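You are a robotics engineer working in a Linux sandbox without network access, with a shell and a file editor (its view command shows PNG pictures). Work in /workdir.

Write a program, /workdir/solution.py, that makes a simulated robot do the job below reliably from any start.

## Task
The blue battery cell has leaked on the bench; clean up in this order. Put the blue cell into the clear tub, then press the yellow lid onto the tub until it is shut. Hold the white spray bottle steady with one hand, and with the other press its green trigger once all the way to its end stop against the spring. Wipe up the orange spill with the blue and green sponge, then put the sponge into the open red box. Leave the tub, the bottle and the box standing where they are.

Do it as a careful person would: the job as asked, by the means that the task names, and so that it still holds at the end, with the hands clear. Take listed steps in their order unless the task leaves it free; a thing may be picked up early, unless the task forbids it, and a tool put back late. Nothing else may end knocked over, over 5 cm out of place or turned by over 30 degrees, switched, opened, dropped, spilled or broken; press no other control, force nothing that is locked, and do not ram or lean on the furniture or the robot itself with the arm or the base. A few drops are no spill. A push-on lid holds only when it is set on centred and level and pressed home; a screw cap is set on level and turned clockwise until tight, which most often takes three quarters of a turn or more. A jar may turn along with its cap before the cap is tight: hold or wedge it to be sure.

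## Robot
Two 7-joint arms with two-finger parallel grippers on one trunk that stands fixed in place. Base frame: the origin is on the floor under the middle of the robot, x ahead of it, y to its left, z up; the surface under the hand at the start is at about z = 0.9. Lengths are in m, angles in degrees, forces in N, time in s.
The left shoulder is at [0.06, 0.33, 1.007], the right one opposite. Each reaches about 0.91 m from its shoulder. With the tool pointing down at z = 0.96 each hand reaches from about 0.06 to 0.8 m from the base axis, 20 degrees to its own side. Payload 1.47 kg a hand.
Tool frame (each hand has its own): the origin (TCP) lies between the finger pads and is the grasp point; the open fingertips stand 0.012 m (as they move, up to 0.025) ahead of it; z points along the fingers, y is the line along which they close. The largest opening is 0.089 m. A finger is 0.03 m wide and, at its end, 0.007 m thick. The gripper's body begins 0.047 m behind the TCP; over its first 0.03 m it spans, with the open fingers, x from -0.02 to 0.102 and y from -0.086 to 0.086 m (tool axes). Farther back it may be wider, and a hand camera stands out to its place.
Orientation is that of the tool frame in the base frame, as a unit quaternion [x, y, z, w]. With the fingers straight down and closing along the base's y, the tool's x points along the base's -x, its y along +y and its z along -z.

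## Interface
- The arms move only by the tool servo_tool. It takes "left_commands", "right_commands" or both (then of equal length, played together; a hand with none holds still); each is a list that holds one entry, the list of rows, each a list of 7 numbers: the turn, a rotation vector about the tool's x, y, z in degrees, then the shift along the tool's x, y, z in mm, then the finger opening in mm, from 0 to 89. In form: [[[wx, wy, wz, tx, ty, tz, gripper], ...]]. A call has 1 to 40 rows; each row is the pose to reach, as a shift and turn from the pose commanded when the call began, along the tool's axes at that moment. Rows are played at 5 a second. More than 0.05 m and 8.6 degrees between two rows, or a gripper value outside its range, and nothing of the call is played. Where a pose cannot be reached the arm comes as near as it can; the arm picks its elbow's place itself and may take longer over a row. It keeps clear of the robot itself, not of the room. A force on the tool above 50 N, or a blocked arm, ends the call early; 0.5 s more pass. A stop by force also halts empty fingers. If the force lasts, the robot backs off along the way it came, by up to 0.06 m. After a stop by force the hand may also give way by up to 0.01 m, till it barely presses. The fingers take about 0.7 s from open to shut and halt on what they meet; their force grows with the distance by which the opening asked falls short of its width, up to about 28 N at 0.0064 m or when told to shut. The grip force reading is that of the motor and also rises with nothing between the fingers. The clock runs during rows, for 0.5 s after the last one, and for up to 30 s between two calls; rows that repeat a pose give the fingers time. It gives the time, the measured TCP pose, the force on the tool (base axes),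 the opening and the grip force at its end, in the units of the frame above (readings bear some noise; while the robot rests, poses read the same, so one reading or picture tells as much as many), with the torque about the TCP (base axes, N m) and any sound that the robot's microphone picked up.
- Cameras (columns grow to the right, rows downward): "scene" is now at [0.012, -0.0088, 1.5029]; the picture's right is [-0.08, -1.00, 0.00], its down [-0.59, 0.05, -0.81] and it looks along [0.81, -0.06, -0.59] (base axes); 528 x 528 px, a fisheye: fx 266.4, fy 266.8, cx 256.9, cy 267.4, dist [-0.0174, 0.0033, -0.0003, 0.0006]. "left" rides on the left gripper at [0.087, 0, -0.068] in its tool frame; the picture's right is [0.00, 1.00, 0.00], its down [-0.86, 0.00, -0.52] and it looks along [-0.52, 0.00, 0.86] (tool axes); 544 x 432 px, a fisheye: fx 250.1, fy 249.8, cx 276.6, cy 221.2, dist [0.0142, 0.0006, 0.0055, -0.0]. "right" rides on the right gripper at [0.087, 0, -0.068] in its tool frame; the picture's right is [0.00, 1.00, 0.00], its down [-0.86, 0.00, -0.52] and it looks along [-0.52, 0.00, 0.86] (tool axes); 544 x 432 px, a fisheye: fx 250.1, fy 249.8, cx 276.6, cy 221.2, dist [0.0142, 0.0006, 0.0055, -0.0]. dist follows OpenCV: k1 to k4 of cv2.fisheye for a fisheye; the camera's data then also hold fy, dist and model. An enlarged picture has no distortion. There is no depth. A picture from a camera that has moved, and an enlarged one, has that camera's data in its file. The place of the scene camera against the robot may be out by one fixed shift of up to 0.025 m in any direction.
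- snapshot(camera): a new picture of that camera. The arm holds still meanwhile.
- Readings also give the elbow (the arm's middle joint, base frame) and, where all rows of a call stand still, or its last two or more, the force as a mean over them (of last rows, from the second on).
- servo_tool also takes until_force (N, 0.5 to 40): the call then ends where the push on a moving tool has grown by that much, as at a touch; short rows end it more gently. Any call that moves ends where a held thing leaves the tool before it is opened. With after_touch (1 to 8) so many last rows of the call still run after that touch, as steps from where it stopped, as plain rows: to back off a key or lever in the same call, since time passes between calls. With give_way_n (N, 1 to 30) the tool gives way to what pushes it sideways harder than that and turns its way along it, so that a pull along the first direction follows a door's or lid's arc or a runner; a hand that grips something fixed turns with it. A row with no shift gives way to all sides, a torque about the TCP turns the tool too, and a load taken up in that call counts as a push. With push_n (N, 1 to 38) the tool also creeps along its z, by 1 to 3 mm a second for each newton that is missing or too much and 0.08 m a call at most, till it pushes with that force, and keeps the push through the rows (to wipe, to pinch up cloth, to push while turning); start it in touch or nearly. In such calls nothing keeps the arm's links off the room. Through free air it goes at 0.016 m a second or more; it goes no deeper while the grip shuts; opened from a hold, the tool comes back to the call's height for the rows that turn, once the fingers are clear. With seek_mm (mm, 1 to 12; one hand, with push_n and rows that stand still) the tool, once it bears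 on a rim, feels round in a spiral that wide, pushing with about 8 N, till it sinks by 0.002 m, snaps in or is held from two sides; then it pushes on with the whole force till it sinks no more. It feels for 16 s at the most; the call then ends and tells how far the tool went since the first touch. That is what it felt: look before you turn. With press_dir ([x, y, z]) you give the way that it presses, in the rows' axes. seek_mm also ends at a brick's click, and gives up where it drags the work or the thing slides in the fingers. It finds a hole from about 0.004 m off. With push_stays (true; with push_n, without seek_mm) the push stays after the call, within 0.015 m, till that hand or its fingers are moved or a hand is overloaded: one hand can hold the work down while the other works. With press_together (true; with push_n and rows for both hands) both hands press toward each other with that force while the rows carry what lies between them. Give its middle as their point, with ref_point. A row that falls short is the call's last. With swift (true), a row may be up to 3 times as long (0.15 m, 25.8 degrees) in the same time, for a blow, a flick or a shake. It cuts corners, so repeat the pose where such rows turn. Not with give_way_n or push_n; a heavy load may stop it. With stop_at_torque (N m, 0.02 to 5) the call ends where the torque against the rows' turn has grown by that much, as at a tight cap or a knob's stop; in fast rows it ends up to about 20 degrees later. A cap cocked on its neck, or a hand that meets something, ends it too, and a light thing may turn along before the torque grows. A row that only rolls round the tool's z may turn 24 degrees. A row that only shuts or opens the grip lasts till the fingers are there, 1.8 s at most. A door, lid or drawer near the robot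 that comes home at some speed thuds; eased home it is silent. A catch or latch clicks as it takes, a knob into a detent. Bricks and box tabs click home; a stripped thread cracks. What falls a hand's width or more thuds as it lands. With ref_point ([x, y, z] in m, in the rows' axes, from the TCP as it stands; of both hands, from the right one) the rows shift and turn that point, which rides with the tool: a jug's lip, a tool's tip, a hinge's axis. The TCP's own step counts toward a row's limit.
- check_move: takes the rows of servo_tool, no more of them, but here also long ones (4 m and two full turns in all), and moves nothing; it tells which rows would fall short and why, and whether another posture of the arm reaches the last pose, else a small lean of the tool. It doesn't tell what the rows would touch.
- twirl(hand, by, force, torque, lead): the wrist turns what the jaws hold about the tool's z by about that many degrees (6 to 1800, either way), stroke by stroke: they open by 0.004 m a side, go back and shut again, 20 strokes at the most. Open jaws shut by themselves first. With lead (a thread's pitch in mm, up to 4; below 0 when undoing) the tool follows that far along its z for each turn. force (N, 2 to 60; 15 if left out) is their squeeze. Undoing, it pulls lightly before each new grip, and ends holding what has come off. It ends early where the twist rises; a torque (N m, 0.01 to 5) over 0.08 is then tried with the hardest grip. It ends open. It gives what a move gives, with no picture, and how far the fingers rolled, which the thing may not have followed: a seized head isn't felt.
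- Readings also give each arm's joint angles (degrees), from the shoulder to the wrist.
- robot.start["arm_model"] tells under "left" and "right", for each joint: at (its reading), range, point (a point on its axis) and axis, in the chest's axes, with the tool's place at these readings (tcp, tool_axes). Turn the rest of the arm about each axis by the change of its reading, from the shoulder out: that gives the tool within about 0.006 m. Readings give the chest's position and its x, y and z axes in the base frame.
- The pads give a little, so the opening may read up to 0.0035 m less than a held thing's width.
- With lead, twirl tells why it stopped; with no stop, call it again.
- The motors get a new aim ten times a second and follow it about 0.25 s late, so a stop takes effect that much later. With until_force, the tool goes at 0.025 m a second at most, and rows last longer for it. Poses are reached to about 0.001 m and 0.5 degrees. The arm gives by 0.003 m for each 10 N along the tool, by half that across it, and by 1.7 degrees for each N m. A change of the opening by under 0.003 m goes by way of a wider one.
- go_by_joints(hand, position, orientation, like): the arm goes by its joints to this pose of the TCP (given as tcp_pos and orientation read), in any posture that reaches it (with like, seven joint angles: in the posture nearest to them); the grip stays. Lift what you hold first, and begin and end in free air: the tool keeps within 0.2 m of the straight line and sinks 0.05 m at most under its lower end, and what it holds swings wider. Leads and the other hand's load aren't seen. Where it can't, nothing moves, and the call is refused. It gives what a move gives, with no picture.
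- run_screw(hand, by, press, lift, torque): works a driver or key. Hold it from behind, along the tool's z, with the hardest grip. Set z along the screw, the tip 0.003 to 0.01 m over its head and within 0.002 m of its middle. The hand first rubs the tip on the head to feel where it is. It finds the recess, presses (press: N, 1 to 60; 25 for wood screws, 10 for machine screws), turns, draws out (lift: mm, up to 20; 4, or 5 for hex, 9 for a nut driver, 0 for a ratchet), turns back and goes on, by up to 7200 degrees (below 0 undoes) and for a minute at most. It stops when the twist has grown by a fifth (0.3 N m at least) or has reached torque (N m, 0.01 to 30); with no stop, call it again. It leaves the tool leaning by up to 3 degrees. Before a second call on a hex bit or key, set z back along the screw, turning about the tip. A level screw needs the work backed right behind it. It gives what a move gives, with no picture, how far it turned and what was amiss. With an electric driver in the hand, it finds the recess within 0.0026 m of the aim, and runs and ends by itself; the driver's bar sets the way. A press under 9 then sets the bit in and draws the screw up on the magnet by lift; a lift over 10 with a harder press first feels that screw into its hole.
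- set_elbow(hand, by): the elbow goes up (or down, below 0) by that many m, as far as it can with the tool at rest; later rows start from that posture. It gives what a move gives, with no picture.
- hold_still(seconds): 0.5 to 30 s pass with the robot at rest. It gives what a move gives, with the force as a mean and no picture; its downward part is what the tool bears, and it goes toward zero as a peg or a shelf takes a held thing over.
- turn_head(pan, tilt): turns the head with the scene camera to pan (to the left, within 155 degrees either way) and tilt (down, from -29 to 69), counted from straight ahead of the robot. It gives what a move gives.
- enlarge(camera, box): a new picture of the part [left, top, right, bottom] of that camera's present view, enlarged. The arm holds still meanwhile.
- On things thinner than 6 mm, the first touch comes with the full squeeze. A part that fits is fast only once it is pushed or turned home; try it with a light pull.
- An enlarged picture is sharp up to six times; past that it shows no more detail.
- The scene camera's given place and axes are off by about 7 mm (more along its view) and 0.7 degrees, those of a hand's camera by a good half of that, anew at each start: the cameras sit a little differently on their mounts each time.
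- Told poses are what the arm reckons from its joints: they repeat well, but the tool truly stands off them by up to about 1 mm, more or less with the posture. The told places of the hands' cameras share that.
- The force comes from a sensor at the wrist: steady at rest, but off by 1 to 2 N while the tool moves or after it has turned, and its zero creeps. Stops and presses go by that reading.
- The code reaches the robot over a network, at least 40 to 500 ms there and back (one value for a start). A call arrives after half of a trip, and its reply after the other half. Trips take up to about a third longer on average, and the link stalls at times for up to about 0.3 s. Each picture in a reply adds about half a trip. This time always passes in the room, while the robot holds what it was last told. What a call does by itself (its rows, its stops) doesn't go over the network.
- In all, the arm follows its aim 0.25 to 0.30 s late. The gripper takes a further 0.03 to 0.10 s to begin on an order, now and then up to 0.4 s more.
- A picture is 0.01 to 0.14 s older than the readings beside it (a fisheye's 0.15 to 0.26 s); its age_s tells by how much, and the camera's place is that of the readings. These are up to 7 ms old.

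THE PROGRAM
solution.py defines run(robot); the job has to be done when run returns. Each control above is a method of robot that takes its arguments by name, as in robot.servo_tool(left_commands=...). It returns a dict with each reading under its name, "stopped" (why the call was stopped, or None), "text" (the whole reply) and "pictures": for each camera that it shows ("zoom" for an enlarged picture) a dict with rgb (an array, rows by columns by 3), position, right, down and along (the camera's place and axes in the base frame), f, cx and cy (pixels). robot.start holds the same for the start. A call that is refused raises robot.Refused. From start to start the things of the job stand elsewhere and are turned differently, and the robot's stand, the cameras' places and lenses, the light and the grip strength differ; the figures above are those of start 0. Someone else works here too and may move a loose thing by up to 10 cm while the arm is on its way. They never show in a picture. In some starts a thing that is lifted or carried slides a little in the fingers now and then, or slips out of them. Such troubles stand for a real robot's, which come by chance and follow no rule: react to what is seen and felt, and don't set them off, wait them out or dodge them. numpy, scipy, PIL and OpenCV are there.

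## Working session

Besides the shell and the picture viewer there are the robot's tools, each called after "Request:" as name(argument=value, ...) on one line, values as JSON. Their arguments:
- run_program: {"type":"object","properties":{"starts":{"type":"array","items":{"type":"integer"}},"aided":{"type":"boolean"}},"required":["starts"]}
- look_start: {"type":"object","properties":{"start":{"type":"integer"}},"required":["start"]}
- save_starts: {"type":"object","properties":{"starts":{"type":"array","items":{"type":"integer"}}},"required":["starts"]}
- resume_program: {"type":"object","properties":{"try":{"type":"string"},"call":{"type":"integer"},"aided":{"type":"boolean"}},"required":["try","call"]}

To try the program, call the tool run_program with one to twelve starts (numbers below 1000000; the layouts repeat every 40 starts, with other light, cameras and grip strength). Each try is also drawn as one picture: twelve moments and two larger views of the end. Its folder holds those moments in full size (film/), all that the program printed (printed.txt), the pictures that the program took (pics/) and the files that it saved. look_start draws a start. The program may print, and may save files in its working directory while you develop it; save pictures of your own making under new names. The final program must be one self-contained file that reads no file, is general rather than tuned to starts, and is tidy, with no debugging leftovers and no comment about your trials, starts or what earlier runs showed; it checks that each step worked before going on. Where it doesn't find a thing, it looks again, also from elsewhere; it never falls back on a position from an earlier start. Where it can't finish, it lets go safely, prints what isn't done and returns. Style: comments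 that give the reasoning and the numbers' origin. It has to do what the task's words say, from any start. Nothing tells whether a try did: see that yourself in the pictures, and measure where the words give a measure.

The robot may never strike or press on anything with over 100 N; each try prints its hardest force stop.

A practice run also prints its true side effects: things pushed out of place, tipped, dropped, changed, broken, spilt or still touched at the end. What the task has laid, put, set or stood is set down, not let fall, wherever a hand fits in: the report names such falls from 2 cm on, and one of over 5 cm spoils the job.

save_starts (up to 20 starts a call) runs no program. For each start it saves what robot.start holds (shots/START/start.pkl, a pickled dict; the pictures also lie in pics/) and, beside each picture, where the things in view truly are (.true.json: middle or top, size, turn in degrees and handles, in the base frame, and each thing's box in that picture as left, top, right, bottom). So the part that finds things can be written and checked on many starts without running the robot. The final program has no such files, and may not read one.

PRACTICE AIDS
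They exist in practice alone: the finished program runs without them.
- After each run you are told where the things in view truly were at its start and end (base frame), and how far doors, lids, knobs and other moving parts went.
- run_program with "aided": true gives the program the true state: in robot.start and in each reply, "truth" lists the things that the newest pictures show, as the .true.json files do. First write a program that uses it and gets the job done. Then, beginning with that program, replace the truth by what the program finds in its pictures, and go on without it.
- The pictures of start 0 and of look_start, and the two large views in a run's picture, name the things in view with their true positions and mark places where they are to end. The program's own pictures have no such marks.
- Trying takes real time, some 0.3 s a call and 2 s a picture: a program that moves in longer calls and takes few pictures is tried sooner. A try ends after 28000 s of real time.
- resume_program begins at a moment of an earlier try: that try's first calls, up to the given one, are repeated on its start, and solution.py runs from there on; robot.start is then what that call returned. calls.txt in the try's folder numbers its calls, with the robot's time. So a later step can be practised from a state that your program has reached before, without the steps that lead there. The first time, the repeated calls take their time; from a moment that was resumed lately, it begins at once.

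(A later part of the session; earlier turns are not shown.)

```bash
cd /workdir; cat src/p54_tub.py src/p56_room.py src/p60_job.py
```

```text
# ---------------------------------------------------------------- finding the tub

# The tub has no colour of its own, but three level circles show: radius, height, and weight.
# They are its rim, its label's upper edge and its foot.
TUB_CIRCLES = [(0.048, TUB_HEIGHT, 1.0), (0.047, 0.070, 0.3), (0.0428, 0.003, 1.0)]


def find_tub(views, middle, half, step, prior):
    """The place within a square where edges run best along the tub's circles, and the share of
    the circles that they cover. Doubled angles make an edge count whichever side is brighter."""
    places = sheet(at_height(middle, BENCH), half + 0.055, step)
    offsets = sheet(np.zeros(3), 0.055, step)
    twice = 2 * np.radians(azimuth(offsets))
    score, shown = 0.0, 0.0
    for radius, z, weight in TUB_CIRCLES:
        band = np.exp(-0.5 * ((np.linalg.norm(offsets, axis=-1) - radius) / (0.0005 + 0.7 * step)) ** 2)
        cosine = sine = seen = 0.0
        for view in views:
            grey, edge, free, tint = view.sample(places + z * UP, "grey", "edge", "free", "tint")
            slopes = np.gradient(blur(grey, max(0.8, 0.001 / step)))
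            angle, edge = 2 * np.arctan2(slopes[1], slopes[0]), edge * free * (blur(tint, 0.002 / step) < 0.15)
            cosine, sine, seen = cosine + edge * np.cos(angle), sine + edge * np.sin(angle), seen + free
        band *= weight / band.sum()
        score += cv2.filter2D(cosine, -1, band * np.cos(twice)) + cv2.filter2D(sine, -1, band * np.sin(twice))
        shown += cv2.filter2D(seen, -1, band)
    score /= np.maximum(shown, 0.6 * len(views) * sum(weight for *_, weight in TUB_CIRCLES))
    best = np.unravel_index((score * prior(places) * (np.abs(places - middle)[..., :2].max(-1) <= half)).argmax(), score.shape)
    return Thing("tub", places[best], np.eye(3)), float(score[best])

# ---------------------------------------------------------------- the bench, its fixtures and the spill

def edge_points(views):
    """Places of the edges that three pictures from nearby viewpoints show. Each pixel of the first
    is tried at all distances from 0.2 to 2 m, a pixel of parallax apart, against the other two.
    Also gives the places where lines of sight pass through the bench's plane to something lower."""
    for view in views:
        view.layers["detail"] = np.tanh(8 * (blur(view.layers["grey"], 0.7) - blur(view.layers["grey"], 3)))
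    own = views[0].layers
    rows, columns = own["grey"].shape
    rays = views[0].rays(np.dstack(np.meshgrid(np.arange(0, columns, 2), np.arange(0, rows, 2))))
    step, misses = 0.06, []
    for nearness in np.arange(0.5, 5, step):
        (a, free_a), (b, free_b) = (view.sample(views[0].p + rays / nearness, "detail", "free") for view in views[1:])
        miss = blur(np.abs(a - own["detail"][::2, ::2]) + np.abs(b - own["detail"][::2, ::2]), 1.5)
        misses.append(np.where(free_a * free_b > 0.5, miss, 0.55))      # what is hidden might match, too
    misses = np.array(misses)
    best = misses[1:-1].argmin(0) + 1
    before, least, after = (np.take_along_axis(misses, best[None] + k, 0)[0] for k in (-1, 0, 1))
    rival = np.where(np.abs(np.arange(len(misses))[:, None, None] - best) > 2, misses, 9).min(0)
    sure = (least < 0.6 * rival) & (own["free"][::2, ::2] > 0.5)
    # A match counts where its neighbours agree, and only on the edge itself, not in its halo.
    agree = sum(np.roll(sure, k, (0, 1)) & (np.abs(np.roll(best, k, (0, 1)) - best) < 2) for k in zip(*np.mgrid[-2:3, -2:3].reshape(2, -1)))
    slope = np.hypot(*np.gradient(blur(own["grey"], 1)))
    sure &= (agree > 12) & (slope > np.maximum(0.015, 0.6 * cv2.dilate(slope, np.ones((7, 7)))))[::2, ::2]
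    nearness = 0.5 + step * (best + (before - after) / (2 * np.maximum(before, after) - 2 * least + 1e-6))
    # The distance is unsure by 15 mm at 1 m, growing with its square. Taking the far end of that
    # sinks marks on the bench into it.
    distance = 1 / nearness[sure, None]
    points = views[0].p + rays[sure] * (distance + 0.015 * distance ** 2)
    down = rays[sure][points[:, 2] < BENCH - 0.12]
    return points[distance[:, 0] < 0.9], views[0].p + down * (BENCH - views[0].p[2]) / down[:, 2:]


class Fixtures:
    """Whatever else stands about, as columns under the points seen on it, in a grid of 1 cm."""
    LOW, CELLS = np.array([-0.3, -1.3, BENCH - 0.04]), np.array([160, 260, 64])

    def __init__(self, points):
        count = np.histogramdd(100 * (points[points[:, 2] > BENCH + 0.012] - self.LOW), [np.arange(n + 1) for n in self.CELLS])[0]
        filled = (count > 0) & (27 * ndimage.uniform_filter(count, 3) > 4.5)      # lone points are mismatches
        filled = np.maximum.accumulate(filled[..., ::-1], -1)[..., ::-1]
        self.field = ndimage.distance_transform_edt(~filled, 0.01) if filled.any() else np.ones(self.CELLS)

    def distance(self, P):
        cells = 100 * (P.reshape(-1, 3) - self.LOW) - 0.5
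        return ndimage.map_coordinates(self.field, cells.T, order=1, mode="nearest").reshape(P.shape[:-1])


def edge_contrast(views, lines, out, apart):
    """How much brighter it is just inside each line of points than outside. A camera beyond the
    line also sees the bench's side, whose lower edge misleads, so it counts for little."""
    steps = shown = 0.0
    for view in views:
        (inner, free), (outer, also) = (view.sample(lines + side * apart * out, "grey", "free") for side in (-1, 1))
        weight = free * also * np.where(((view.p - lines) * out).sum(-1) < 0, 1.0, 0.25)
        steps += (weight * np.clip(np.log((inner + 0.1) / (outer + 0.1)), -0.1, 0.3)).sum(-1)
        shown += weight.sum(-1)
    return steps / np.maximum(shown, 0.25 * len(views) * lines.shape[-2])


def find_bench(views, points, gaps):
    """The rectangle round the points, and short of the gaps, whose sides stand out best against the darker floor."""
    def side(az):
        out, along = heading(az), heading(az + 90)
        depths = (points @ out).max() + np.arange(0.01, 0.8, 0.005)
        span = np.linspace((points @ along).min() - 0.1, (points @ along).max() + 0.1, 60)
        contrast = edge_contrast(views, depths[:, None, None] * out + span[:, None] * along + BENCH * UP, out, 0.005)
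        contrast -= 0.003 * np.searchsorted(np.sort(gaps[(gaps @ along > span[0]) & (gaps @ along < span[-1]) & (gaps @ out > depths[0])] @ out), depths)
        return contrast.max(), depths[contrast.argmax()]

    yaw = max(np.arange(0, 90, 0.5), key=lambda yaw: sum(side(yaw + az)[0] ** 2 for az in (0, 90, 180, 270)))
    high, low = np.reshape([side(yaw + az)[1] for az in (0, 90, 180, 270)], (2, 2))
    return Bench(turn(2, yaw)[:2, :2] @ (high - low) / 2, yaw, (high + low) / 2)


def refine_edge(bench, view, p):
    """Shifts the bench so that its edge nearest to p lies where this close view shows it, if it does."""
    out, shifts = bench.outward(p), np.arange(-0.025, 0.025, 0.001)
    line = at_height(p, BENCH) + bench.inside(p) * out + np.linspace(-0.14, 0.14, 57)[:, None] * np.cross(UP, out)
    contrast = edge_contrast([view], line + shifts[:, None, None] * out, out, 0.002)
    if contrast.max() > 0.1:
        bench.p = bench.p + np.median(shifts[contrast > 0.9 * contrast.max()]) * out


def find_spill(views, middle, half, step):
    """The points of a square on the bench that are orange in most of the views that show them.
    Gaps of 12 mm are filled, since a glare may lie on the liquid."""
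    places = sheet(at_height(middle, BENCH), half, step)
    orange, free = np.swapaxes([view.sample(places, "orange", "free") for view in views], 0, 1)
    wet = (orange * free).sum(0) > 0.45 * np.maximum(free.sum(0), 0.5 * len(views))
    return places, ndimage.binary_fill_holes(wet | ndimage.binary_closing(wet, iterations=round(0.006 / step)))

# ---------------------------------------------------------------- looking, going, picking, putting

CAMERA = np.array([0.087, 0.0, -0.068])     # a hand's camera in its tool axes
OPEN = 0.089
# The least match that counts as a find: about two thirds of what each thing gets in plain sight.
ENOUGH = {"box": 0.55, "lid": 0.55, "sponge": 0.5, "bottle": 0.42, "cell": 0.4, "tub": 0.24}


class Things(dict):
    def __missing__(self, name):
        raise Trouble(f"the {name} has not been found")


class Job:
    """What the robot knows of the bench, and the moves that all steps share."""

    def __init__(self, robot):
        self.rig = Rig(robot)
        self.plan = Planner(self.rig)
        self.mount = {hand: np.zeros(3) for hand in HANDS}
        self.things, self.bench, self.spill = Things(), None, None
        self.rounds, self.sprayed, self.bottle_home = 0, False, None
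        self.held = dict.fromkeys(HANDS)      # per hand: the thing, in tool axes
        self.rest = {}
        # Till the bench has been seen, the hands stay over anything as tall as the bottle.
        self.plan.obstacles["bench"] = [block((0.2, 2), 2, (0, BENCH + 0.28))]

    def note(self, thing):
        self.things[thing.name] = thing
        self.plan.obstacles[thing.name] = thing.solids()

    def load(self, hand):
        return self.held[hand].filling() if self.held[hand] else NO_LOAD

    def holder(self, name):
        return next((hand for hand in HANDS if self.held[hand] and self.held[hand].name == name), None)

    def holds(self, hand):
        """The cell and the lid keep the fingers apart; the sponge, which gives, shows as 3 to 5 N of grip force."""
        name = self.held[hand].name
        low, high = {"cell": (0.012, 0.024), "lid": (0.004, 0.013), "sponge": (0.008, 0.065)}[name]
        return low < self.rig.width(hand) < high and self.rig.state[hand + "_finger_force"] > 1.0

    def check_hold(self, hand):
        if not self.holds(hand):
            raise Trouble(f"the {self.held[hand].name} is not in the fingers")

    def back_off(self, hand):
        """Takes a hand 6 cm up or back, whichever way has more room, unless it is in the open."""
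        arm, (p, R) = self.rig.arms[hand], self.rig.pose(hand)
        ways = unit([UP, -R[:, 2], UP - R[:, 2], UP + unit(arm.shoulder - p)])
        steps = p + np.array([0, 0.02, 0.04, 0.06])[:, None, None] * ways
        room = self.plan.hand_room(steps, np.broadcast_to(R, steps.shape + (3,)), self.rig.opening[hand], self.load(hand))
        if room[0, 0] < 0.03:
            score = np.minimum(room, 0.04).sum(0) - (arm.spare_reach(steps[-1], R) < 0) * 0.03
            self.rig.glide(hand, steps[-1, score.argmax()], until_force=12)

    def swing(self, hand, goal):
        """Goes to a posture on the joints' straight line; tells whether the arm kept to it. The tool
        goes by rows, since over a distance go_by_joints may pick quite another posture. Rows let
        the elbow drift, so it is put right on the spot before it is 5 cm off or short of room."""
        rig, plan, arm = self.rig, self.plan, self.rig.arms[hand]
        line = np.linspace(rig.joints(hand), goal, int(np.abs(goal - rig.joints(hand)).max() / 5) + 2)[1:]
        other = plan.standing(OTHER[hand])
        while len(line):
            q, count = rig.joints(hand), 0
            for meant in line:
                q = arm.follow(q, *arm.pose(meant))[0]
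                room, wanted = plan.arm_room(hand, np.array([q, meant]), other)
                if count and (plan.apart(hand, q, meant) > 0.05 or room < min(wanted, 0.02) - 0.005 or arm.slack(q) < 3):
                    break
                count += 1
            rig.move(hand, *zip(*arm.pose(line[:count])), speed=0.24)
            meant, line = line[count - 1], line[count:]
            if plan.apart(hand, rig.joints(hand), meant) > 0.02:
                rig.settle(hand, meant)
            if plan.apart(hand, rig.joints(hand), meant) > 0.06 or np.linalg.norm(rig.pose(hand)[0] - arm.pose(meant)[0]) > 0.01:
                return False
        return True

    def go(self, hand, found, what):
        """Goes to the last posture of the first of the found runs to which there is a way; gives
        that run's candidate. Where the arm strays from the way, it is planned anew from there."""
        for _, candidate, postures in found:
            for _ in range(3):
                way = self.plan.way(hand, postures[-1], self.load(hand), self.bench, [run[0] for *_, run in self.parking(hand)])
                if way is None:
                    break
                if all(self.swing(hand, q) for q in way):
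                    return candidate
        raise Trouble(f"the {hand} hand finds no way {what}")

    def parking(self, hand):
        """Postures of an arm drawn back to its own side, out of the other's way."""
        if not self.rest.get(hand):
            side = 1 if hand == "left" else -1
            x, y, az = grid((0.16, 0.22, 0.28), (0.38, 0.44, 0.50), (-30, 0, 30, 60))
            places = np.column_stack([x, side * y, 0 * x + BENCH + 0.42])
            self.rest[hand] = self.plan.reach(hand, [(places, tool(side * az))], OPEN, 3 * (x - y), other=None)
        return self.rest[hand]

    def park(self, hand):
        if not any(self.plan.apart(hand, self.rig.joints(hand), postures[0]) < 0.06 for _, _, postures in self.parking(hand)):
            self.go(hand, self.parking(hand), "to its parking place")

    def alone(self, hand, poses, opening, cost=0.0, keep=1, **options):
        """Plans for one arm as if the other were parked."""
        other = self.plan.body(OTHER[hand], first(self.parking(OTHER[hand]), "parking place")[2][0], OPEN)
        return self.plan.reach(hand, poses, opening, cost, other=np.concatenate(other), keep=keep, **options)

    def nearer(self, p):
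        return min(HANDS, key=lambda hand: np.linalg.norm(p - self.rig.arms[hand].shoulder))

    def view(self, hand):
        """A picture of a hand's camera. Pictures are a quarter of a second old, hence the pause."""
        self.rig.call("hold_still", seconds=0.5)
        picture = self.rig.call("snapshot", camera=hand)["pictures"][hand]
        (p, R), other = self.rig.pose(hand), OTHER[hand]
        return View(picture, (p, R), self.mount[hand]).without(
            *self.plan.body(other, self.rig.joints(other), self.rig.width(other)), *self.plan.body(hand, self.rig.joints(hand), OPEN)[:2],
            placed(np.vstack([sight_spheres(self.rig.width(hand)), self.load(hand) + (0, 0, 0, 0.008)]), p, R))

    def viewpoints(self, hand, target, name, slant, unlike):
        """Tool poses that set the camera 0.22 m from a point of the named thing, their costs, and the
        room that the hand needs. The point lies 20 degrees off the tool's z, or as far from a load;
        the fingers begin at 45. The view should have that slant and differ from those in unlike."""
        az, lean, roll = grid(np.arange(0, 360, 30), (1, 20, 35, 50, 65), np.arange(0, 360, 30))
        sight, load = tool(az, lean, roll), self.load(hand)
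        aside = np.degrees(np.arctan2(CAMERA[0] - load[:, 0] - load[:, 3], load[:, 2] - CAMERA[2]))
        R = sight @ turn(1, np.clip(aside.min(initial=40) - 20, -8, 20))
        line = target - np.linspace(0.03, 0.22, 8)[:, None] * sight[:, None, :, 2]
        hidden = self.plan.room(np.concatenate([line, np.full(line.shape[:2] + (1,), 0.015)], -1),
                                ("bench",) if name == "box" else ("bench", name)) < 0
        cost = ((lean - slant) / 30) ** 2 + 4.0 * hidden
        if name == "bottle":      # from behind, its white head hides the green parts
            cost += 6 * np.maximum(0, heading(az) @ self.things[name].R[:, 0] - 0.3)
        for view in unlike:
            cost += 6 * np.maximum(0, sight[:, :, 2] @ unit(target - view.p) - 0.65)
        # An empty hand gets room to open there.
        return [(line[:, -1] - R @ CAMERA, R)], cost, load if self.held[hand] else hand_spheres(OPEN)[:20] + (0, 0, 0, 0.008)

    def face(self, hand, target, name="", slant=0, unlike=()):
        """A close view of a point, by this hand unless the other one gets a clearly better one."""
        def price(h):
            poses, cost, load = self.viewpoints(h, target, name, slant, unlike)
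            return cheapest(self.alone(h, poses, self.rig.opening[h], cost, load=load))

        own = price(hand)
        if own > 2 and price(OTHER[hand]) < own - 1.5:
            hand = OTHER[hand]
        poses, cost, load = self.viewpoints(hand, target, name, slant, unlike)
        self.park(OTHER[hand])
        self.go(hand, self.plan.reach(hand, poses, self.rig.opening[hand], cost, load), "to a viewpoint")
        return self.view(hand)

    def unmixed(self, name, views):
        """The views less the other things, which may hide the named one or share its colours."""
        others = [self.things[other].filling(0.006) for other in FILLING if other != name and other in self.plan.obstacles]
        return [view.without(*others) for view in views]

    def find(self, name, views, middle, radius, likely=lambda places: 1.0):
        """Notes a thing if the views show it within that radius, on the bench and not inside
        anything else; tells whether they do."""
        def prior(places):
            free = np.linalg.norm((places - middle)[..., :2], axis=-1) < radius
            if self.bench:
                probes = np.concatenate([places + 0.012 * UP, 0 * places[..., :1]], -1)[..., None, :]
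                free &= (self.bench.inside(places) > -0.01) & (self.plan.room(probes, ("bench", "cell", name)) > 0.004)
            return free * likely(places)

        views = self.unmixed(name, views)
        thing, quality = find_tub(views, middle, radius, 0.001 if radius < 0.2 else 0.003, prior) if name == "tub" else search(name, views, prior)
        if quality > ENOUGH[name]:
            self.note(thing)
        return quality > ENOUGH[name]

    def spot(self, name, view):
        """Whether a close view shows a thing within 2 cm of where it was; if so, its place is corrected."""
        before = self.things[name]
        if name == "tub":
            return self.find(name, [view], before.p, 0.02)
        views = self.unmixed(name, [view])
        thing = fit(before, views, freedom_of(before))
        if match(thing, views) < ENOUGH[name] or np.linalg.norm(thing.p - before.p) > 0.02:
            return False
        if name in ("box", "bottle"):      # one view leaves their places open, so the last three count
            views += before.views[:2]
            thing = fit(thing, views, ON_BENCH)
            thing.views = views
        self.note(thing)
        return True

    def inspect(self, name, hand=None, slant=0, unlike=()):
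        """Looks at a thing from close by, and gives the picture that shows it. Someone may have moved
        it by up to 10 cm; but a new place counts only if two views from different sides agree on it."""
        vain = []
        for _ in range(4):
            target = self.things[name].middle()
            view = self.face(hand or self.nearer(target), target, name, max(slant, 25 * len(vain[:1])), [*unlike, *vain])
            if self.spot(name, view):
                return view
            vain.append(view)
            if len(vain) > 1 and self.find(name, vain[-2:], target, 0.125):
                vain = []
        raise Trouble(f"the {name} is not where it was")

    def approach(self, hand, name, runs, opening, skip):
        """runs(thing) offers runs of poses at a thing, and their costs. Goes to the last pose of
        the best and looks once more from there, since someone may have moved the thing meanwhile;
        gives the run as that look corrects it. If the thing does not show where it was, it is
        inspected anew; if it then turns out to have stayed, it was only hidden."""
        stayed = False
        for _ in range(4):
            self.park(OTHER[hand])
            before = self.things[name]
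            poses, cost = runs(before)
            i = self.go(hand, self.plan.reach(hand, poses, opening, cost, self.load(hand), skip), f"to the {name}")
            if not self.spot(name, self.view(hand)) and not stayed:
                self.inspect(name, hand, 50 if name == "bottle" else 20)
                stayed = np.linalg.norm(self.things[name].p - before.p) < 0.01
            elif np.trace(before.R.T @ self.things[name].R) > 2.95:      # turned by under 13 degrees
                return [(p[i], R[i]) for p, R in runs(self.things[name])[0]]
        raise Trouble(f"the {name} does not stay put")

    def take(self, hand, name, squeeze):
        """Shuts the fingers on a thing and notes how it lies in the hand."""
        thing, (p, R) = self.things[name], self.rig.pose(hand)
        self.rig.fingers(hand, squeeze)
        self.held[hand] = Thing(name, R.T @ (thing.p - p), R.T @ thing.R)
        del self.plan.obstacles[name]

    def let_go(self, hand, opening):
        """Opens the fingers and notes the thing where they leave it."""
        held, (p, R) = self.held[hand], self.rig.pose(hand)
        self.rig.fingers(hand, opening)
        self.held[hand] = None
        self.note(Thing(held.name, p + R @ held.p, R @ held.R))

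    def lower(self, hand, p, force=2.0, beyond=0.006):
        """Goes straight down to where the hand or its load should touch; tells whether it did.
        A touch more than 15 mm too early is a mishap."""
        self.rig.move(hand, p + 0.015 * UP, until_force=6, rest=1)
        return bool(self.rig.glide(hand, p - beyond * UP, speed=0.012, until_force=force))


def first(found, what):
    if not found:
        raise Trouble(f"there is no {what}")
    return found[0]


def cheapest(found):
    return found[0][0] if found else np.inf


def holding(held, p, R):
    """Tool poses that bring a held thing, given in tool axes, to the poses p, R."""
    R = R @ held.R.T
    return p - R @ held.p, R
```

```bash
cd /workdir; cat src/p62_survey.py src/p70_carry.py src/p71_drag.py
```

```text
# ---------------------------------------------------------------- looking over the bench

def scan(job, hand, cameras, R, cost):
    """Takes a hand's camera to the best of these places and gives three pictures from there,
    7 cm apart in a triangle, so that an edge of any direction shows its distance."""
    places, corners = cameras - R @ CAMERA, ring(0.04, 0, 3)
    found = job.plan.reach(hand, [(places + corner, R) for corner in corners], job.rig.opening[hand], cost, job.load(hand))
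    i = job.go(hand, found, "to a lookout")
    views = [job.view(hand)]
    for corner in corners[1::-1]:
        job.rig.move(hand, (places[i] + corner, R[i]))
        views.append(job.view(hand))
    return views


def near_lookout(job, hand, drift):
    """Fingers down, half a metre over the near edge: this shows the near half of the bench."""
    x, y, az = grid((0.28, 0.22, 0.16), (0.3, 0.36), (0, -15, 15))
    cameras = np.column_stack([x, y * (1 if hand == "left" else -1), 0 * x + BENCH + 0.5]) + drift
    return scan(job, hand, cameras, tool(az), np.abs(az) / 30 + 5 * (y - x))


def far_lookout(job, hand, middle):
    """Camera on top and as far out as the arm goes, to one side of the middle: the far half."""
    ahead, aside, tilt, az = grid(np.arange(-0.3, 0.11, 0.05), (0.28, 0.2, 0.1), (30, 40, 50), (0, -20, 20))
    way = azimuth(middle)
    cameras = at_height(middle, BENCH + 0.48) + ahead[:, None] * heading(way) + aside[:, None] * heading(way + (90 if hand == "left" else -90))
    return scan(job, hand, cameras, tool(way + az, tilt, 180), tilt / 40 + np.abs(az) / 40 - 8 * (ahead + aside))


def look_round(job):
    """Each hand's pictures from its near and its far lookout. Every further round looks from
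    places 8 cm off in a new direction, so what was hidden may show."""
    drift = 0.08 * heading(140 * job.rounds) * (job.rounds > 0)
    job.rounds += 1
    views = {hand: near_lookout(job, hand, drift) for hand in sorted(HANDS, key=lambda h: -abs(job.rig.pose(h)[0][1]))}
    if job.bench is None:
        find_things(job, ("box", "lid", "sponge"), [own[0] for own in views.values()])
    middle = np.mean([thing.p for thing in job.things.values()] or [(0.55, 0, BENCH)], 0) + drift
    for hand in sorted(HANDS, key=lambda h: np.linalg.norm(middle - job.rig.arms[h].shoulder)):
        views[hand] += far_lookout(job, hand, middle)
    return views


def find_things(job, names, views):
    """Notes those of the named things that show anywhere in the views. The things of one job lie
    together, so a place 0.8 m from the others counts half; that rules out look-alikes in the room."""
    for name in names:
        middle = np.mean([thing.p for thing in job.things.values()] or [(0.55, 0, BENCH)], 0)
        job.find(name, views, middle, 1.0, lambda places: 1 / (1 + ((places - middle) ** 2).sum(-1) / 0.8 ** 2))


def survey(job):
    """Finds the bench, the things, the spill, and everything else that stands in the way."""
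    for hand in HANDS:
        job.rig.fingers(hand, OPEN)
    own = look_round(job)
    for hand, views in own.items():
        error = mount_error(views)
        job.mount[hand] = job.mount[hand] + error
        for view in views:
            view.p = view.p + view.tool[1] @ error
    triples = [views[k:k + 3] for views in own.values() for k in (0, 3)]
    points, gaps = (np.vstack(column) for column in zip(*map(edge_points, triples)))
    views = [triple[0] for triple in triples]
    job.things, job.bench, job.plan.obstacles = Things(), None, {"bench": job.plan.obstacles["bench"]}
    find_things(job, ("box", "lid", "sponge"), views)
    job.bench = find_bench(views, np.array([job.things[name].p for name in ("box", "lid", *job.things)]), gaps)
    find_things(job, ("sponge", "bottle", "cell", "tub"), views)
    # What was seen within 2 cm of a thing is that thing; near a shoulder it is the arm.
    room = job.plan.room(np.column_stack([points, 0 * points[:, 0]])[:, None], ("bench",))
    apart = np.min([np.linalg.norm(points - arm.shoulder, axis=1) for arm in job.rig.arms.values()], 0)
    job.plan.obstacles.update(bench=job.bench.solids(), fixtures=[Fixtures(points[(room > 0.02) & (apart > 0.17)])])
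    places, wet = find_spill(views, job.bench.p, 0.8, 0.004)
    patches, _ = ndimage.label(wet & (job.bench.inside(places) > 0))
    sizes = np.bincount(patches[patches > 0], minlength=1)
    missing = [name for name in PARTS if name not in job.things] + ["spill"] * int(sizes.max() < 20)
    if missing:
        raise Trouble("not found: " + ", ".join(missing))
    job.spill = places[patches == sizes.argmax()]

# ---------------------------------------------------------------- carrying the cell and the sponge

HOME = {"cell": "tub", "sponge": "box"}


def by_thickness(held):
    return held.name == "sponge" and abs(held.R[1, 2]) > 0.7


def openings(held):
    """Openings to approach, to hold and to let go. The sponge is soft, and is squeezed to about half."""
    if held.name == "sponge":
        return (0.070, 0.014, 0.044) if by_thickness(held) else (0.086, 0.038, 0.076)
    return (0.060, 0.0, 0.028) if held.name == "cell" else (0.030, 0.0, 0.030)


def standing(cell):
    return abs(cell.R[2, 2]) > 0.7


def grips(thing):
    """Costs and tool poses, in the thing's axes, that take it across its width from above. Leaning
    fingers reach farther, and so does a sponge taken by one end."""
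    upright = thing.name == "cell" and standing(thing)
    along = heading(azimuth(thing.R[:, 2] if thing.name == "cell" and not upright else thing.R[:, 0]))
    kinds = [(0, 0, 0), (20, 180, 0), (35, 180, 0), (50, 180, 0)]
    if thing.name == "sponge":
        kinds += [(20, 0, 0.03), (35, 0, 0.03), (35, 180, 0.03), (55, 180, 0.03)]
    for lean, roll, back in kinds:
        R = tool(azimuth(along), lean, roll)
        # The pads' middle is 12 mm ahead of the TCP and 12 mm from the tips, which are 30 mm wide.
        lowest = BENCH + (0.003 if thing.name == "cell" else 0.009) - 0.012 * R[2, 2] + 0.015 * abs(R[2, 0])
        pads = at_height(thing.p - back * along, thing.p[2] + 0.014 if upright else max(lowest, thing.p[2]))
        yield lean / 60 + 20 * back, (thing.R.T @ (pads - 0.012 * R[:, 2] - thing.p), thing.R.T @ R)


def grasp_runs(thing, grip):
    """The grasp, and the pose 7 cm back from it, halfway between upward and along the fingers."""
    if thing.name == "cell" and standing(thing):
        side, askew = np.arange(0, 360, 15), 0
    else:
        side, askew = grid((0, 180), (0, -10, 10, -20, 20))      # the fingers straighten a thing that lies askew
    axes = thing.turned(side + askew)
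    p, R = thing.p + axes @ grip[0], axes @ grip[1]
    return [(p, R), (p + 0.07 * unit(UP - R[..., 2]), R)], np.abs(askew) / 10


def on_floor(held, R, shift, gap):
    """TCP places, from the foot of the tub or box, that leave the held thing that gap over its floor."""
    filling = placed(FILLING[held.name], 0 * shift, R @ held.R)
    return shift - R @ held.p + (FLOOR + gap - (filling[..., 2] - filling[..., 3]).min(-1))[:, None] * UP


def cell_spots(held):
    """The cell standing or lying in the tub: tool places and axes, gaps and costs."""
    yaw, pitch, x, gap = grid(np.arange(0, 360, 15), (0, 90, 180, 270), (0, -0.012, 0.012, -0.024, 0.024), (0, 0.008))
    R = turn(2, yaw) @ turn(1, pitch) @ turn(2, 90 - azimuth(held.R[1])) @ held.R.T
    cost = np.where(R[:, 2, 2] < -0.3, np.abs(x) / 0.04 + gap / 0.008, np.inf)
    return on_floor(held, R, x[:, None] * heading(yaw), gap), R, gap, cost


def settling(p, R):
    """For poses of the sponge in the box's axes: how high its middle comes to rest when it tips
    about its lowest corner, and how far it would then lie beyond the walls, 144 x 94 mm apart."""
    rows, half = np.arange(len(p)), SPONGE_HALF
    face = (np.abs(R[:, 2]) / half * (1.3, 1.0, 0.8)).argmax(1)      # when in doubt, the worse face
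    normal = R[rows, :, face] * np.sign(R[rows, 2, face])[:, None]
    tip = Rotation.from_rotvec(unit(np.cross(normal, UP) + 1e-9) * np.arccos(np.clip(normal[:, 2:], -1, 1))).as_matrix()
    corners = p[:, None] + (balls((-1, 1), (-1, 1), (-1, 1), 0)[:, :3] * half) @ np.swapaxes(R, 1, 2)
    pivot = corners[rows, corners[..., 2].argmin(1)][:, None]
    lying = pivot + (corners - pivot) @ np.swapaxes(tip, 1, 2)
    return FLOOR + half[face], (np.abs(lying[..., :2]) - (0.072, 0.047)).max((1, 2))


def best_of_each(cost, kind, count):
    """Indices of the few cheapest of each kind, cheapest first."""
    order = np.lexsort((cost, kind))
    order = order[np.arange(len(order)) - np.searchsorted(kind[order], kind[order]) < count]
    return order[np.argsort(cost[order])]


def sponge_spots(job, hand, held):
    """The same for the sponge, in the box's axes. Room is short between the walls, the open lid
    and the end of the arm's reach, so random poses are bred for wide margins and for a sponge
    that sinks little and ends under the rim."""
    box, arm, random = job.things["box"], job.rig.arms[hand], np.random.default_rng(0)
    count = 30000
    lean = random.normal(0, (12, 35, 15), (count, 3)) + random.integers(4, size=(count, 3)) * (90, 0, 180)
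    R = turn(2, lean[:, 2]) @ turn(1, lean[:, 1]) @ turn(0, lean[:, 0]) @ held.R.T
    R[:count // 3] = Rotation.random(count // 3, random).as_matrix()
    low, high = np.array([(-0.045, 0.045), (-0.025, 0.025), (0, 0.03)]).T      # its place, and the gap under it
    spot = random.uniform(low, high, (count, 3)) * random.random((count, 1))
    for step in (0.2, 0.15, 0.1, 0.07, 0.05, 0.03, 0.02, 0.0):
        p = on_floor(held, R, spot * (1, 1, 0), spot[:, 2])
        over = box.p + p @ box.R.T + (0.072 - spot[:, 2:]) * UP
        margin = np.where(R[:, 2, 2] < 0, arm.spare_reach(over, box.R @ R) + 0.004, -1)
        some = np.argsort(margin < -0.03, kind="stable")[:5000]
        p, R, spot, margin = p[some], R[some], spot[some], margin[some]
        for rise in (0, 0.02, 0.045):
            margin = np.minimum(margin, job.plan.hand_room(
                box.p + p @ box.R.T + rise * UP, box.R @ R, openings(held)[2], held.filling(), ("bench", "sponge")))
        middle = p + R @ held.p
        rest, beyond = settling(middle, R @ held.R)
        sink = middle[:, 2] - rest
        cost = (np.interp(sink, (0, 0.017, 0.04, 0.1), (0, 0.7, 3, 30)) + np.interp(margin, (-1, 0.002, 0.008), (1000, 2.5, 0))
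                + np.maximum(np.interp(rest, (0.019, 0.033, 0.048), (0, 0.8, 6)), np.interp(beyond, (-0.002, 0.02), (0, 5))))
        best = best_of_each(cost, (4 * R[:, :, 2]).round() @ (1, 9, 81) + 999 * (R[:, :2, 0] > 0) @ (1, 2), 12)[:200]
        result = p[best], R[best], spot[best, 2], np.where((margin[best] > 0.002) & (sink[best] < 0.041), cost[best], np.inf)
        parents = np.concatenate([best, random.choice(best, 2000)])
        noise = random.normal(0, step, (len(parents), 6))
        noise[:len(best)] = 0
        R = Rotation.from_rotvec(noise[:, :3]).as_matrix() @ R[parents]
        spot = np.clip(spot[parents] + 0.05 * noise[:, 3:], low, high)
    return result


def face_down(held):
    """The sponge's axes when it lies flat under the fingers, whichever face is up."""
    return turn(0, 0 if held.R[2, 2] < 0 else 180)


def stow_runs(job, hand, held):
    """For a place of the tub or box: the poses that set the held thing in, and those over its rim."""
    p, R, gap, cost = cell_spots(held) if held.name == "cell" else sponge_spots(job, hand, held)

    def runs(home):
        low, axes = home.p + p @ home.R.T, home.R @ R
        return [(low, axes), (low + (home.middle()[2] - BENCH + 0.012 - gap)[:, None] * UP, axes)], cost
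    return runs


def in_hand(name, grip):
    return Thing(name, -grip[1].T @ grip[0], grip[1].T)


def grasp_cost(job, hand, thing, grip):
    poses, cost = grasp_runs(thing, grip)
    return cheapest(job.alone(hand, poses, openings(in_hand(thing.name, grip))[0], cost, skip=(thing.name, "bench")))


def stow_cost(job, hand, held):
    poses, cost = stow_runs(job, hand, held)(job.things[HOME[held.name]])
    return cheapest(job.alone(hand, poses, openings(held)[2], cost, load=held.filling(), skip=(held.name, "bench")))


def choose_grip(job, name, errand):
    """The hand and grip that take a thing best and also serve for what is to be done with it, if there are any."""
    options = []
    for hand in HANDS:
        for cost, grip in grips(job.things[name]):
            cost += grasp_cost(job, hand, job.things[name], grip)
            if np.isfinite(cost):
                options.append((cost + errand(hand, in_hand(name, grip)), hand, grip))
    cost, *choice = min(options, key=lambda option: option[0], default=[np.inf])
    return choice if np.isfinite(cost) else None


def pick(job, name, hand, grip):
    wide, squeeze, _ = openings(in_hand(name, grip))
    job.rig.fingers(hand, wide)
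    (p, R), (over, _) = job.approach(hand, name, lambda thing: grasp_runs(thing, grip), wide, (name, "bench"))
    job.rig.move(hand, (over, R), p + 0.7 * (over - p))
    job.rig.move(hand, p, until_force=6)
    job.take(hand, name, squeeze)
    job.rig.move(hand, over, speed=0.1)
    job.check_hold(hand)


def set_down(job, hand, suits=lambda thing: True):
    """Sets the held thing on a free spot of the bench, the way up that it was taken; the sponge,
    which may have changed hands, goes on the face that is turned away from the fingers."""
    held, level = job.held[hand], job.things[job.held[hand].name]
    if held.name == "sponge":
        face = (np.abs(held.R[2]) / SPONGE_HALF).argmax()
        level = Thing("sponge", (BENCH + SPONGE_HALF[face]) * UP, Rotation.align_vectors(-UP, held.R[2] * np.eye(3)[face])[0].as_matrix())
    x, y, yaw = grid(np.arange(0.2, 0.7, 0.05), np.arange(-0.6, 0.61, 0.05), np.arange(0, 360, 45))
    places, axes = np.column_stack([x, y, 0 * x + level.p[2]]), level.turned(yaw)
    room = job.plan.room(np.column_stack([places, 0 * x])[:, None], ("bench",))
    cost = np.where((room > 0.08) & (job.bench.inside(places) > 0.025), 5 * np.hypot(x - 0.45, y)
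                    + np.interp(np.minimum(room, job.bench.inside(places)), (0, 0.08, 0.15), (6, 1, 0)), np.inf)
    p, R = holding(held, places, axes)
    job.park(OTHER[hand])
    runs = job.plan.reach(hand, [(p, R), (p + 0.06 * UP, R)], openings(held)[0],
                          cost, job.load(hand), () if held.name == "lid" else ("bench",), keep=60)
    i = job.go(hand, (run for run in runs if suits(Thing(held.name, places[run[1]], axes[run[1]]))), "to a free spot")
    job.lower(hand, p[i], beyond=0.012)
    job.let_go(hand, openings(held)[0])
    job.back_off(hand)


def stow(job, hand):
    """Sets the cell into the tub or the sponge into the box."""
    held = job.held[hand]
    release = openings(held)[2]
    (p, R), (over, _) = job.approach(hand, HOME[held.name], stow_runs(job, hand, held), release, ("bench",))
    job.check_hold(hand)
    job.rig.move(hand, (over, R))
    job.lower(hand, p, beyond=0.008)
    if (job.rig.pose(hand)[0] + R @ held.p)[2] > BENCH + 0.065:      # it would sink by more than 45 mm
        job.rig.move(hand, over, speed=0.08)
        raise Trouble(f"the {held.name} does not go down into the {HOME[held.name]}")
    job.let_go(hand, release)
    job.rig.move(hand, over, speed=0.08)


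def cell_in_tub(job):
    x, y, z = job.things["cell"].p - job.things["tub"].p
    return z < 0.045 and np.hypot(x, y) < 0.042


def tub_the_cell(job):
    """A grip that cannot reach into the tub comes last: the cell is then set down halfway and taken anew."""
    job.inspect("tub")
    for _ in range(3):
        if not job.holder("cell"):
            if cell_in_tub(job):
                return
            choice = choose_grip(job, "cell", lambda hand, held: min(stow_cost(job, hand, held), 12.0))
            if not choice:
                raise Trouble("there is no way to take the cell")
            pick(job, "cell", *choice)
        hand = job.holder("cell")
        if np.isfinite(stow_cost(job, hand, job.held[hand])):
            stow(job, hand)
            if not job.spot("cell", job.view(hand)):      # from straight above a standing cell shows no blue
                job.inspect("cell", hand, 20)
        else:
            takers = [(cost + stow_cost(job, h, in_hand("cell", grip)), h, grip) for h in HANDS for cost, grip in grips(job.things["cell"])]
            _, taker, grip = min(takers, key=lambda taker: taker[0])
            set_down(job, hand, lambda cell: grasp_cost(job, taker, cell, grip) < 2.0)
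    if job.holder("cell") or not cell_in_tub(job):
        raise Trouble("the cell is not in the tub")

# ---------------------------------------------------------------- dragging the lid or the sponge

# Half the width of each, the height of its top, and the press that makes it follow the fingertips.
FLAT = {"lid": (LID_RADIUS, LID_HEIGHT, 10.0), "sponge": (0.05, 2 * SPONGE_HALF[2], 3.0)}


def fingertips_on(point):
    """Shut fingers on a point, with costs; where they lean, it is their lower corner that presses."""
    az, lean, roll = grid(np.arange(0, 360, 20), (0, 20, 35, 50, 65), (0, 180))
    R = tool(az, lean, roll)
    corner = -0.015 * np.sign(R[:, 2, 0].round(6))[:, None] * R[:, :, 0]
    return point - tip_ahead(0.0) * R[:, :, 2] - corner, R, lean


def drag_runs(thing, goal):
    """The lid lags by up to a fifth of the way, so the fingers start behind its middle. It lags least under a corner."""
    shift = goal - thing.p
    p, R, lean = fingertips_on(at_height(thing.p - 0.1 * shift * (thing.name == "lid"), BENCH + FLAT[thing.name][1]))
    return [(p, R), (p + shift, R), (p + shift + 0.05 * UP, R), (p + 0.05 * UP, R)], np.abs(lean - 25) / 40


def drag(job, hand, name, goal):
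    rig = job.rig
    rig.fingers(hand, 0.0)
    (start, R), (end, _), (above, _), (over, _) = job.approach(hand, name, lambda thing: drag_runs(thing, goal), 0.0, (name, "bench"))
    rig.move(hand, (over, R))
    if not job.lower(hand, start, force=1.5):
        raise Trouble(f"the fingertips did not meet the {name}")
    press = dict(push_n=FLAT[name][2], press_dir=(-R[2]).tolist())
    rig.move(hand, rig.aim[hand][0], rest=3, **press)
    rig.move(hand, at_height(end, rig.aim[hand][0][2]), speed=0.06, **press)
    rig.move(hand, above)
    job.note(Thing(name, goal, job.things[name].R))


def elbow_room(job, name, places):
    """How much room a flat thing would have round it at these places."""
    probes = np.concatenate([places[..., :2], 0 * places[..., :2] + (BENCH + 0.008, FLAT[name][0])], -1)
    return job.plan.room(probes[..., None, :], ("bench", name))


def drag_toward(job, name, goals, cost):
    """Drags a thing one leg, of 25 cm at most, along the best way to any of the goals. Tight
    places and the spill make a way count as longer."""
    thing = job.things[name]
    spots = sheet(thing.p, 0.72, 0.06).reshape(-1, 3)
    nodes = np.vstack([thing.p, goals, spots[(job.bench.inside(spots) > 0.05) & (spots[:, 0] < thing.p[0] + 0.1)]])
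    length = np.linalg.norm(nodes[:, None] - nodes, axis=-1)
    a, b = np.nonzero((length > 0.005) & (length < 0.25))
    line = np.linspace(nodes[a], nodes[b], 10)
    room = elbow_room(job, name, line)
    wet = np.linalg.norm((line - job.spill.mean(0))[..., :2], axis=-1) < FLAT[name][0] + 0.035
    free = room.min(0) > np.where(a == 0, np.minimum(room[0] - 0.003, 0.005), 0.005)
    graph = np.zeros_like(length)
    graph[a, b] = free * (0.1 + length[a, b] * (1 + 4 * wet + 2 * np.clip(1 - room / 0.05, 0, 1)).mean(0))
    for _ in range(40):
        total, before = dijkstra(graph, indices=0, return_predecessors=True)
        stop = 1 + (total[1:len(goals) + 1] + cost).argmin()
        if not np.isfinite(total[stop]):
            break
        while before[stop]:
            stop = before[stop]
        poses, price = drag_runs(thing, nodes[stop])
        price, hand = min((cheapest(job.alone(h, poses, 0.0, price, skip=(name, "bench"))), h) for h in HANDS)
        if np.isfinite(price):
            return drag(job, hand, name, nodes[stop])
        graph[0, stop] = 0
    raise Trouble(f"there is no way to drag the {name}")


def fetch_sponge(job, errand):
    """Takes the sponge; if the open fingers have no room round it, it is first dragged into the open."""
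    for _ in range(3):
        job.inspect("sponge")
        choice = choose_grip(job, "sponge", errand)
        if choice:
            return pick(job, "sponge", *choice)
        goals = sheet(job.things["sponge"].p, 0.2, 0.04).reshape(-1, 3)
        goals = goals[job.bench.inside(goals) > 0.07]
        far = np.min([np.linalg.norm(goals - arm.shoulder, axis=1) for arm in job.rig.arms.values()], 0)
        drag_toward(job, "sponge", goals, 10 * np.maximum(0, 0.045 - elbow_room(job, "sponge", goals)) + np.maximum(0, far - 0.6))
    raise Trouble("there is no way to take the sponge")
```

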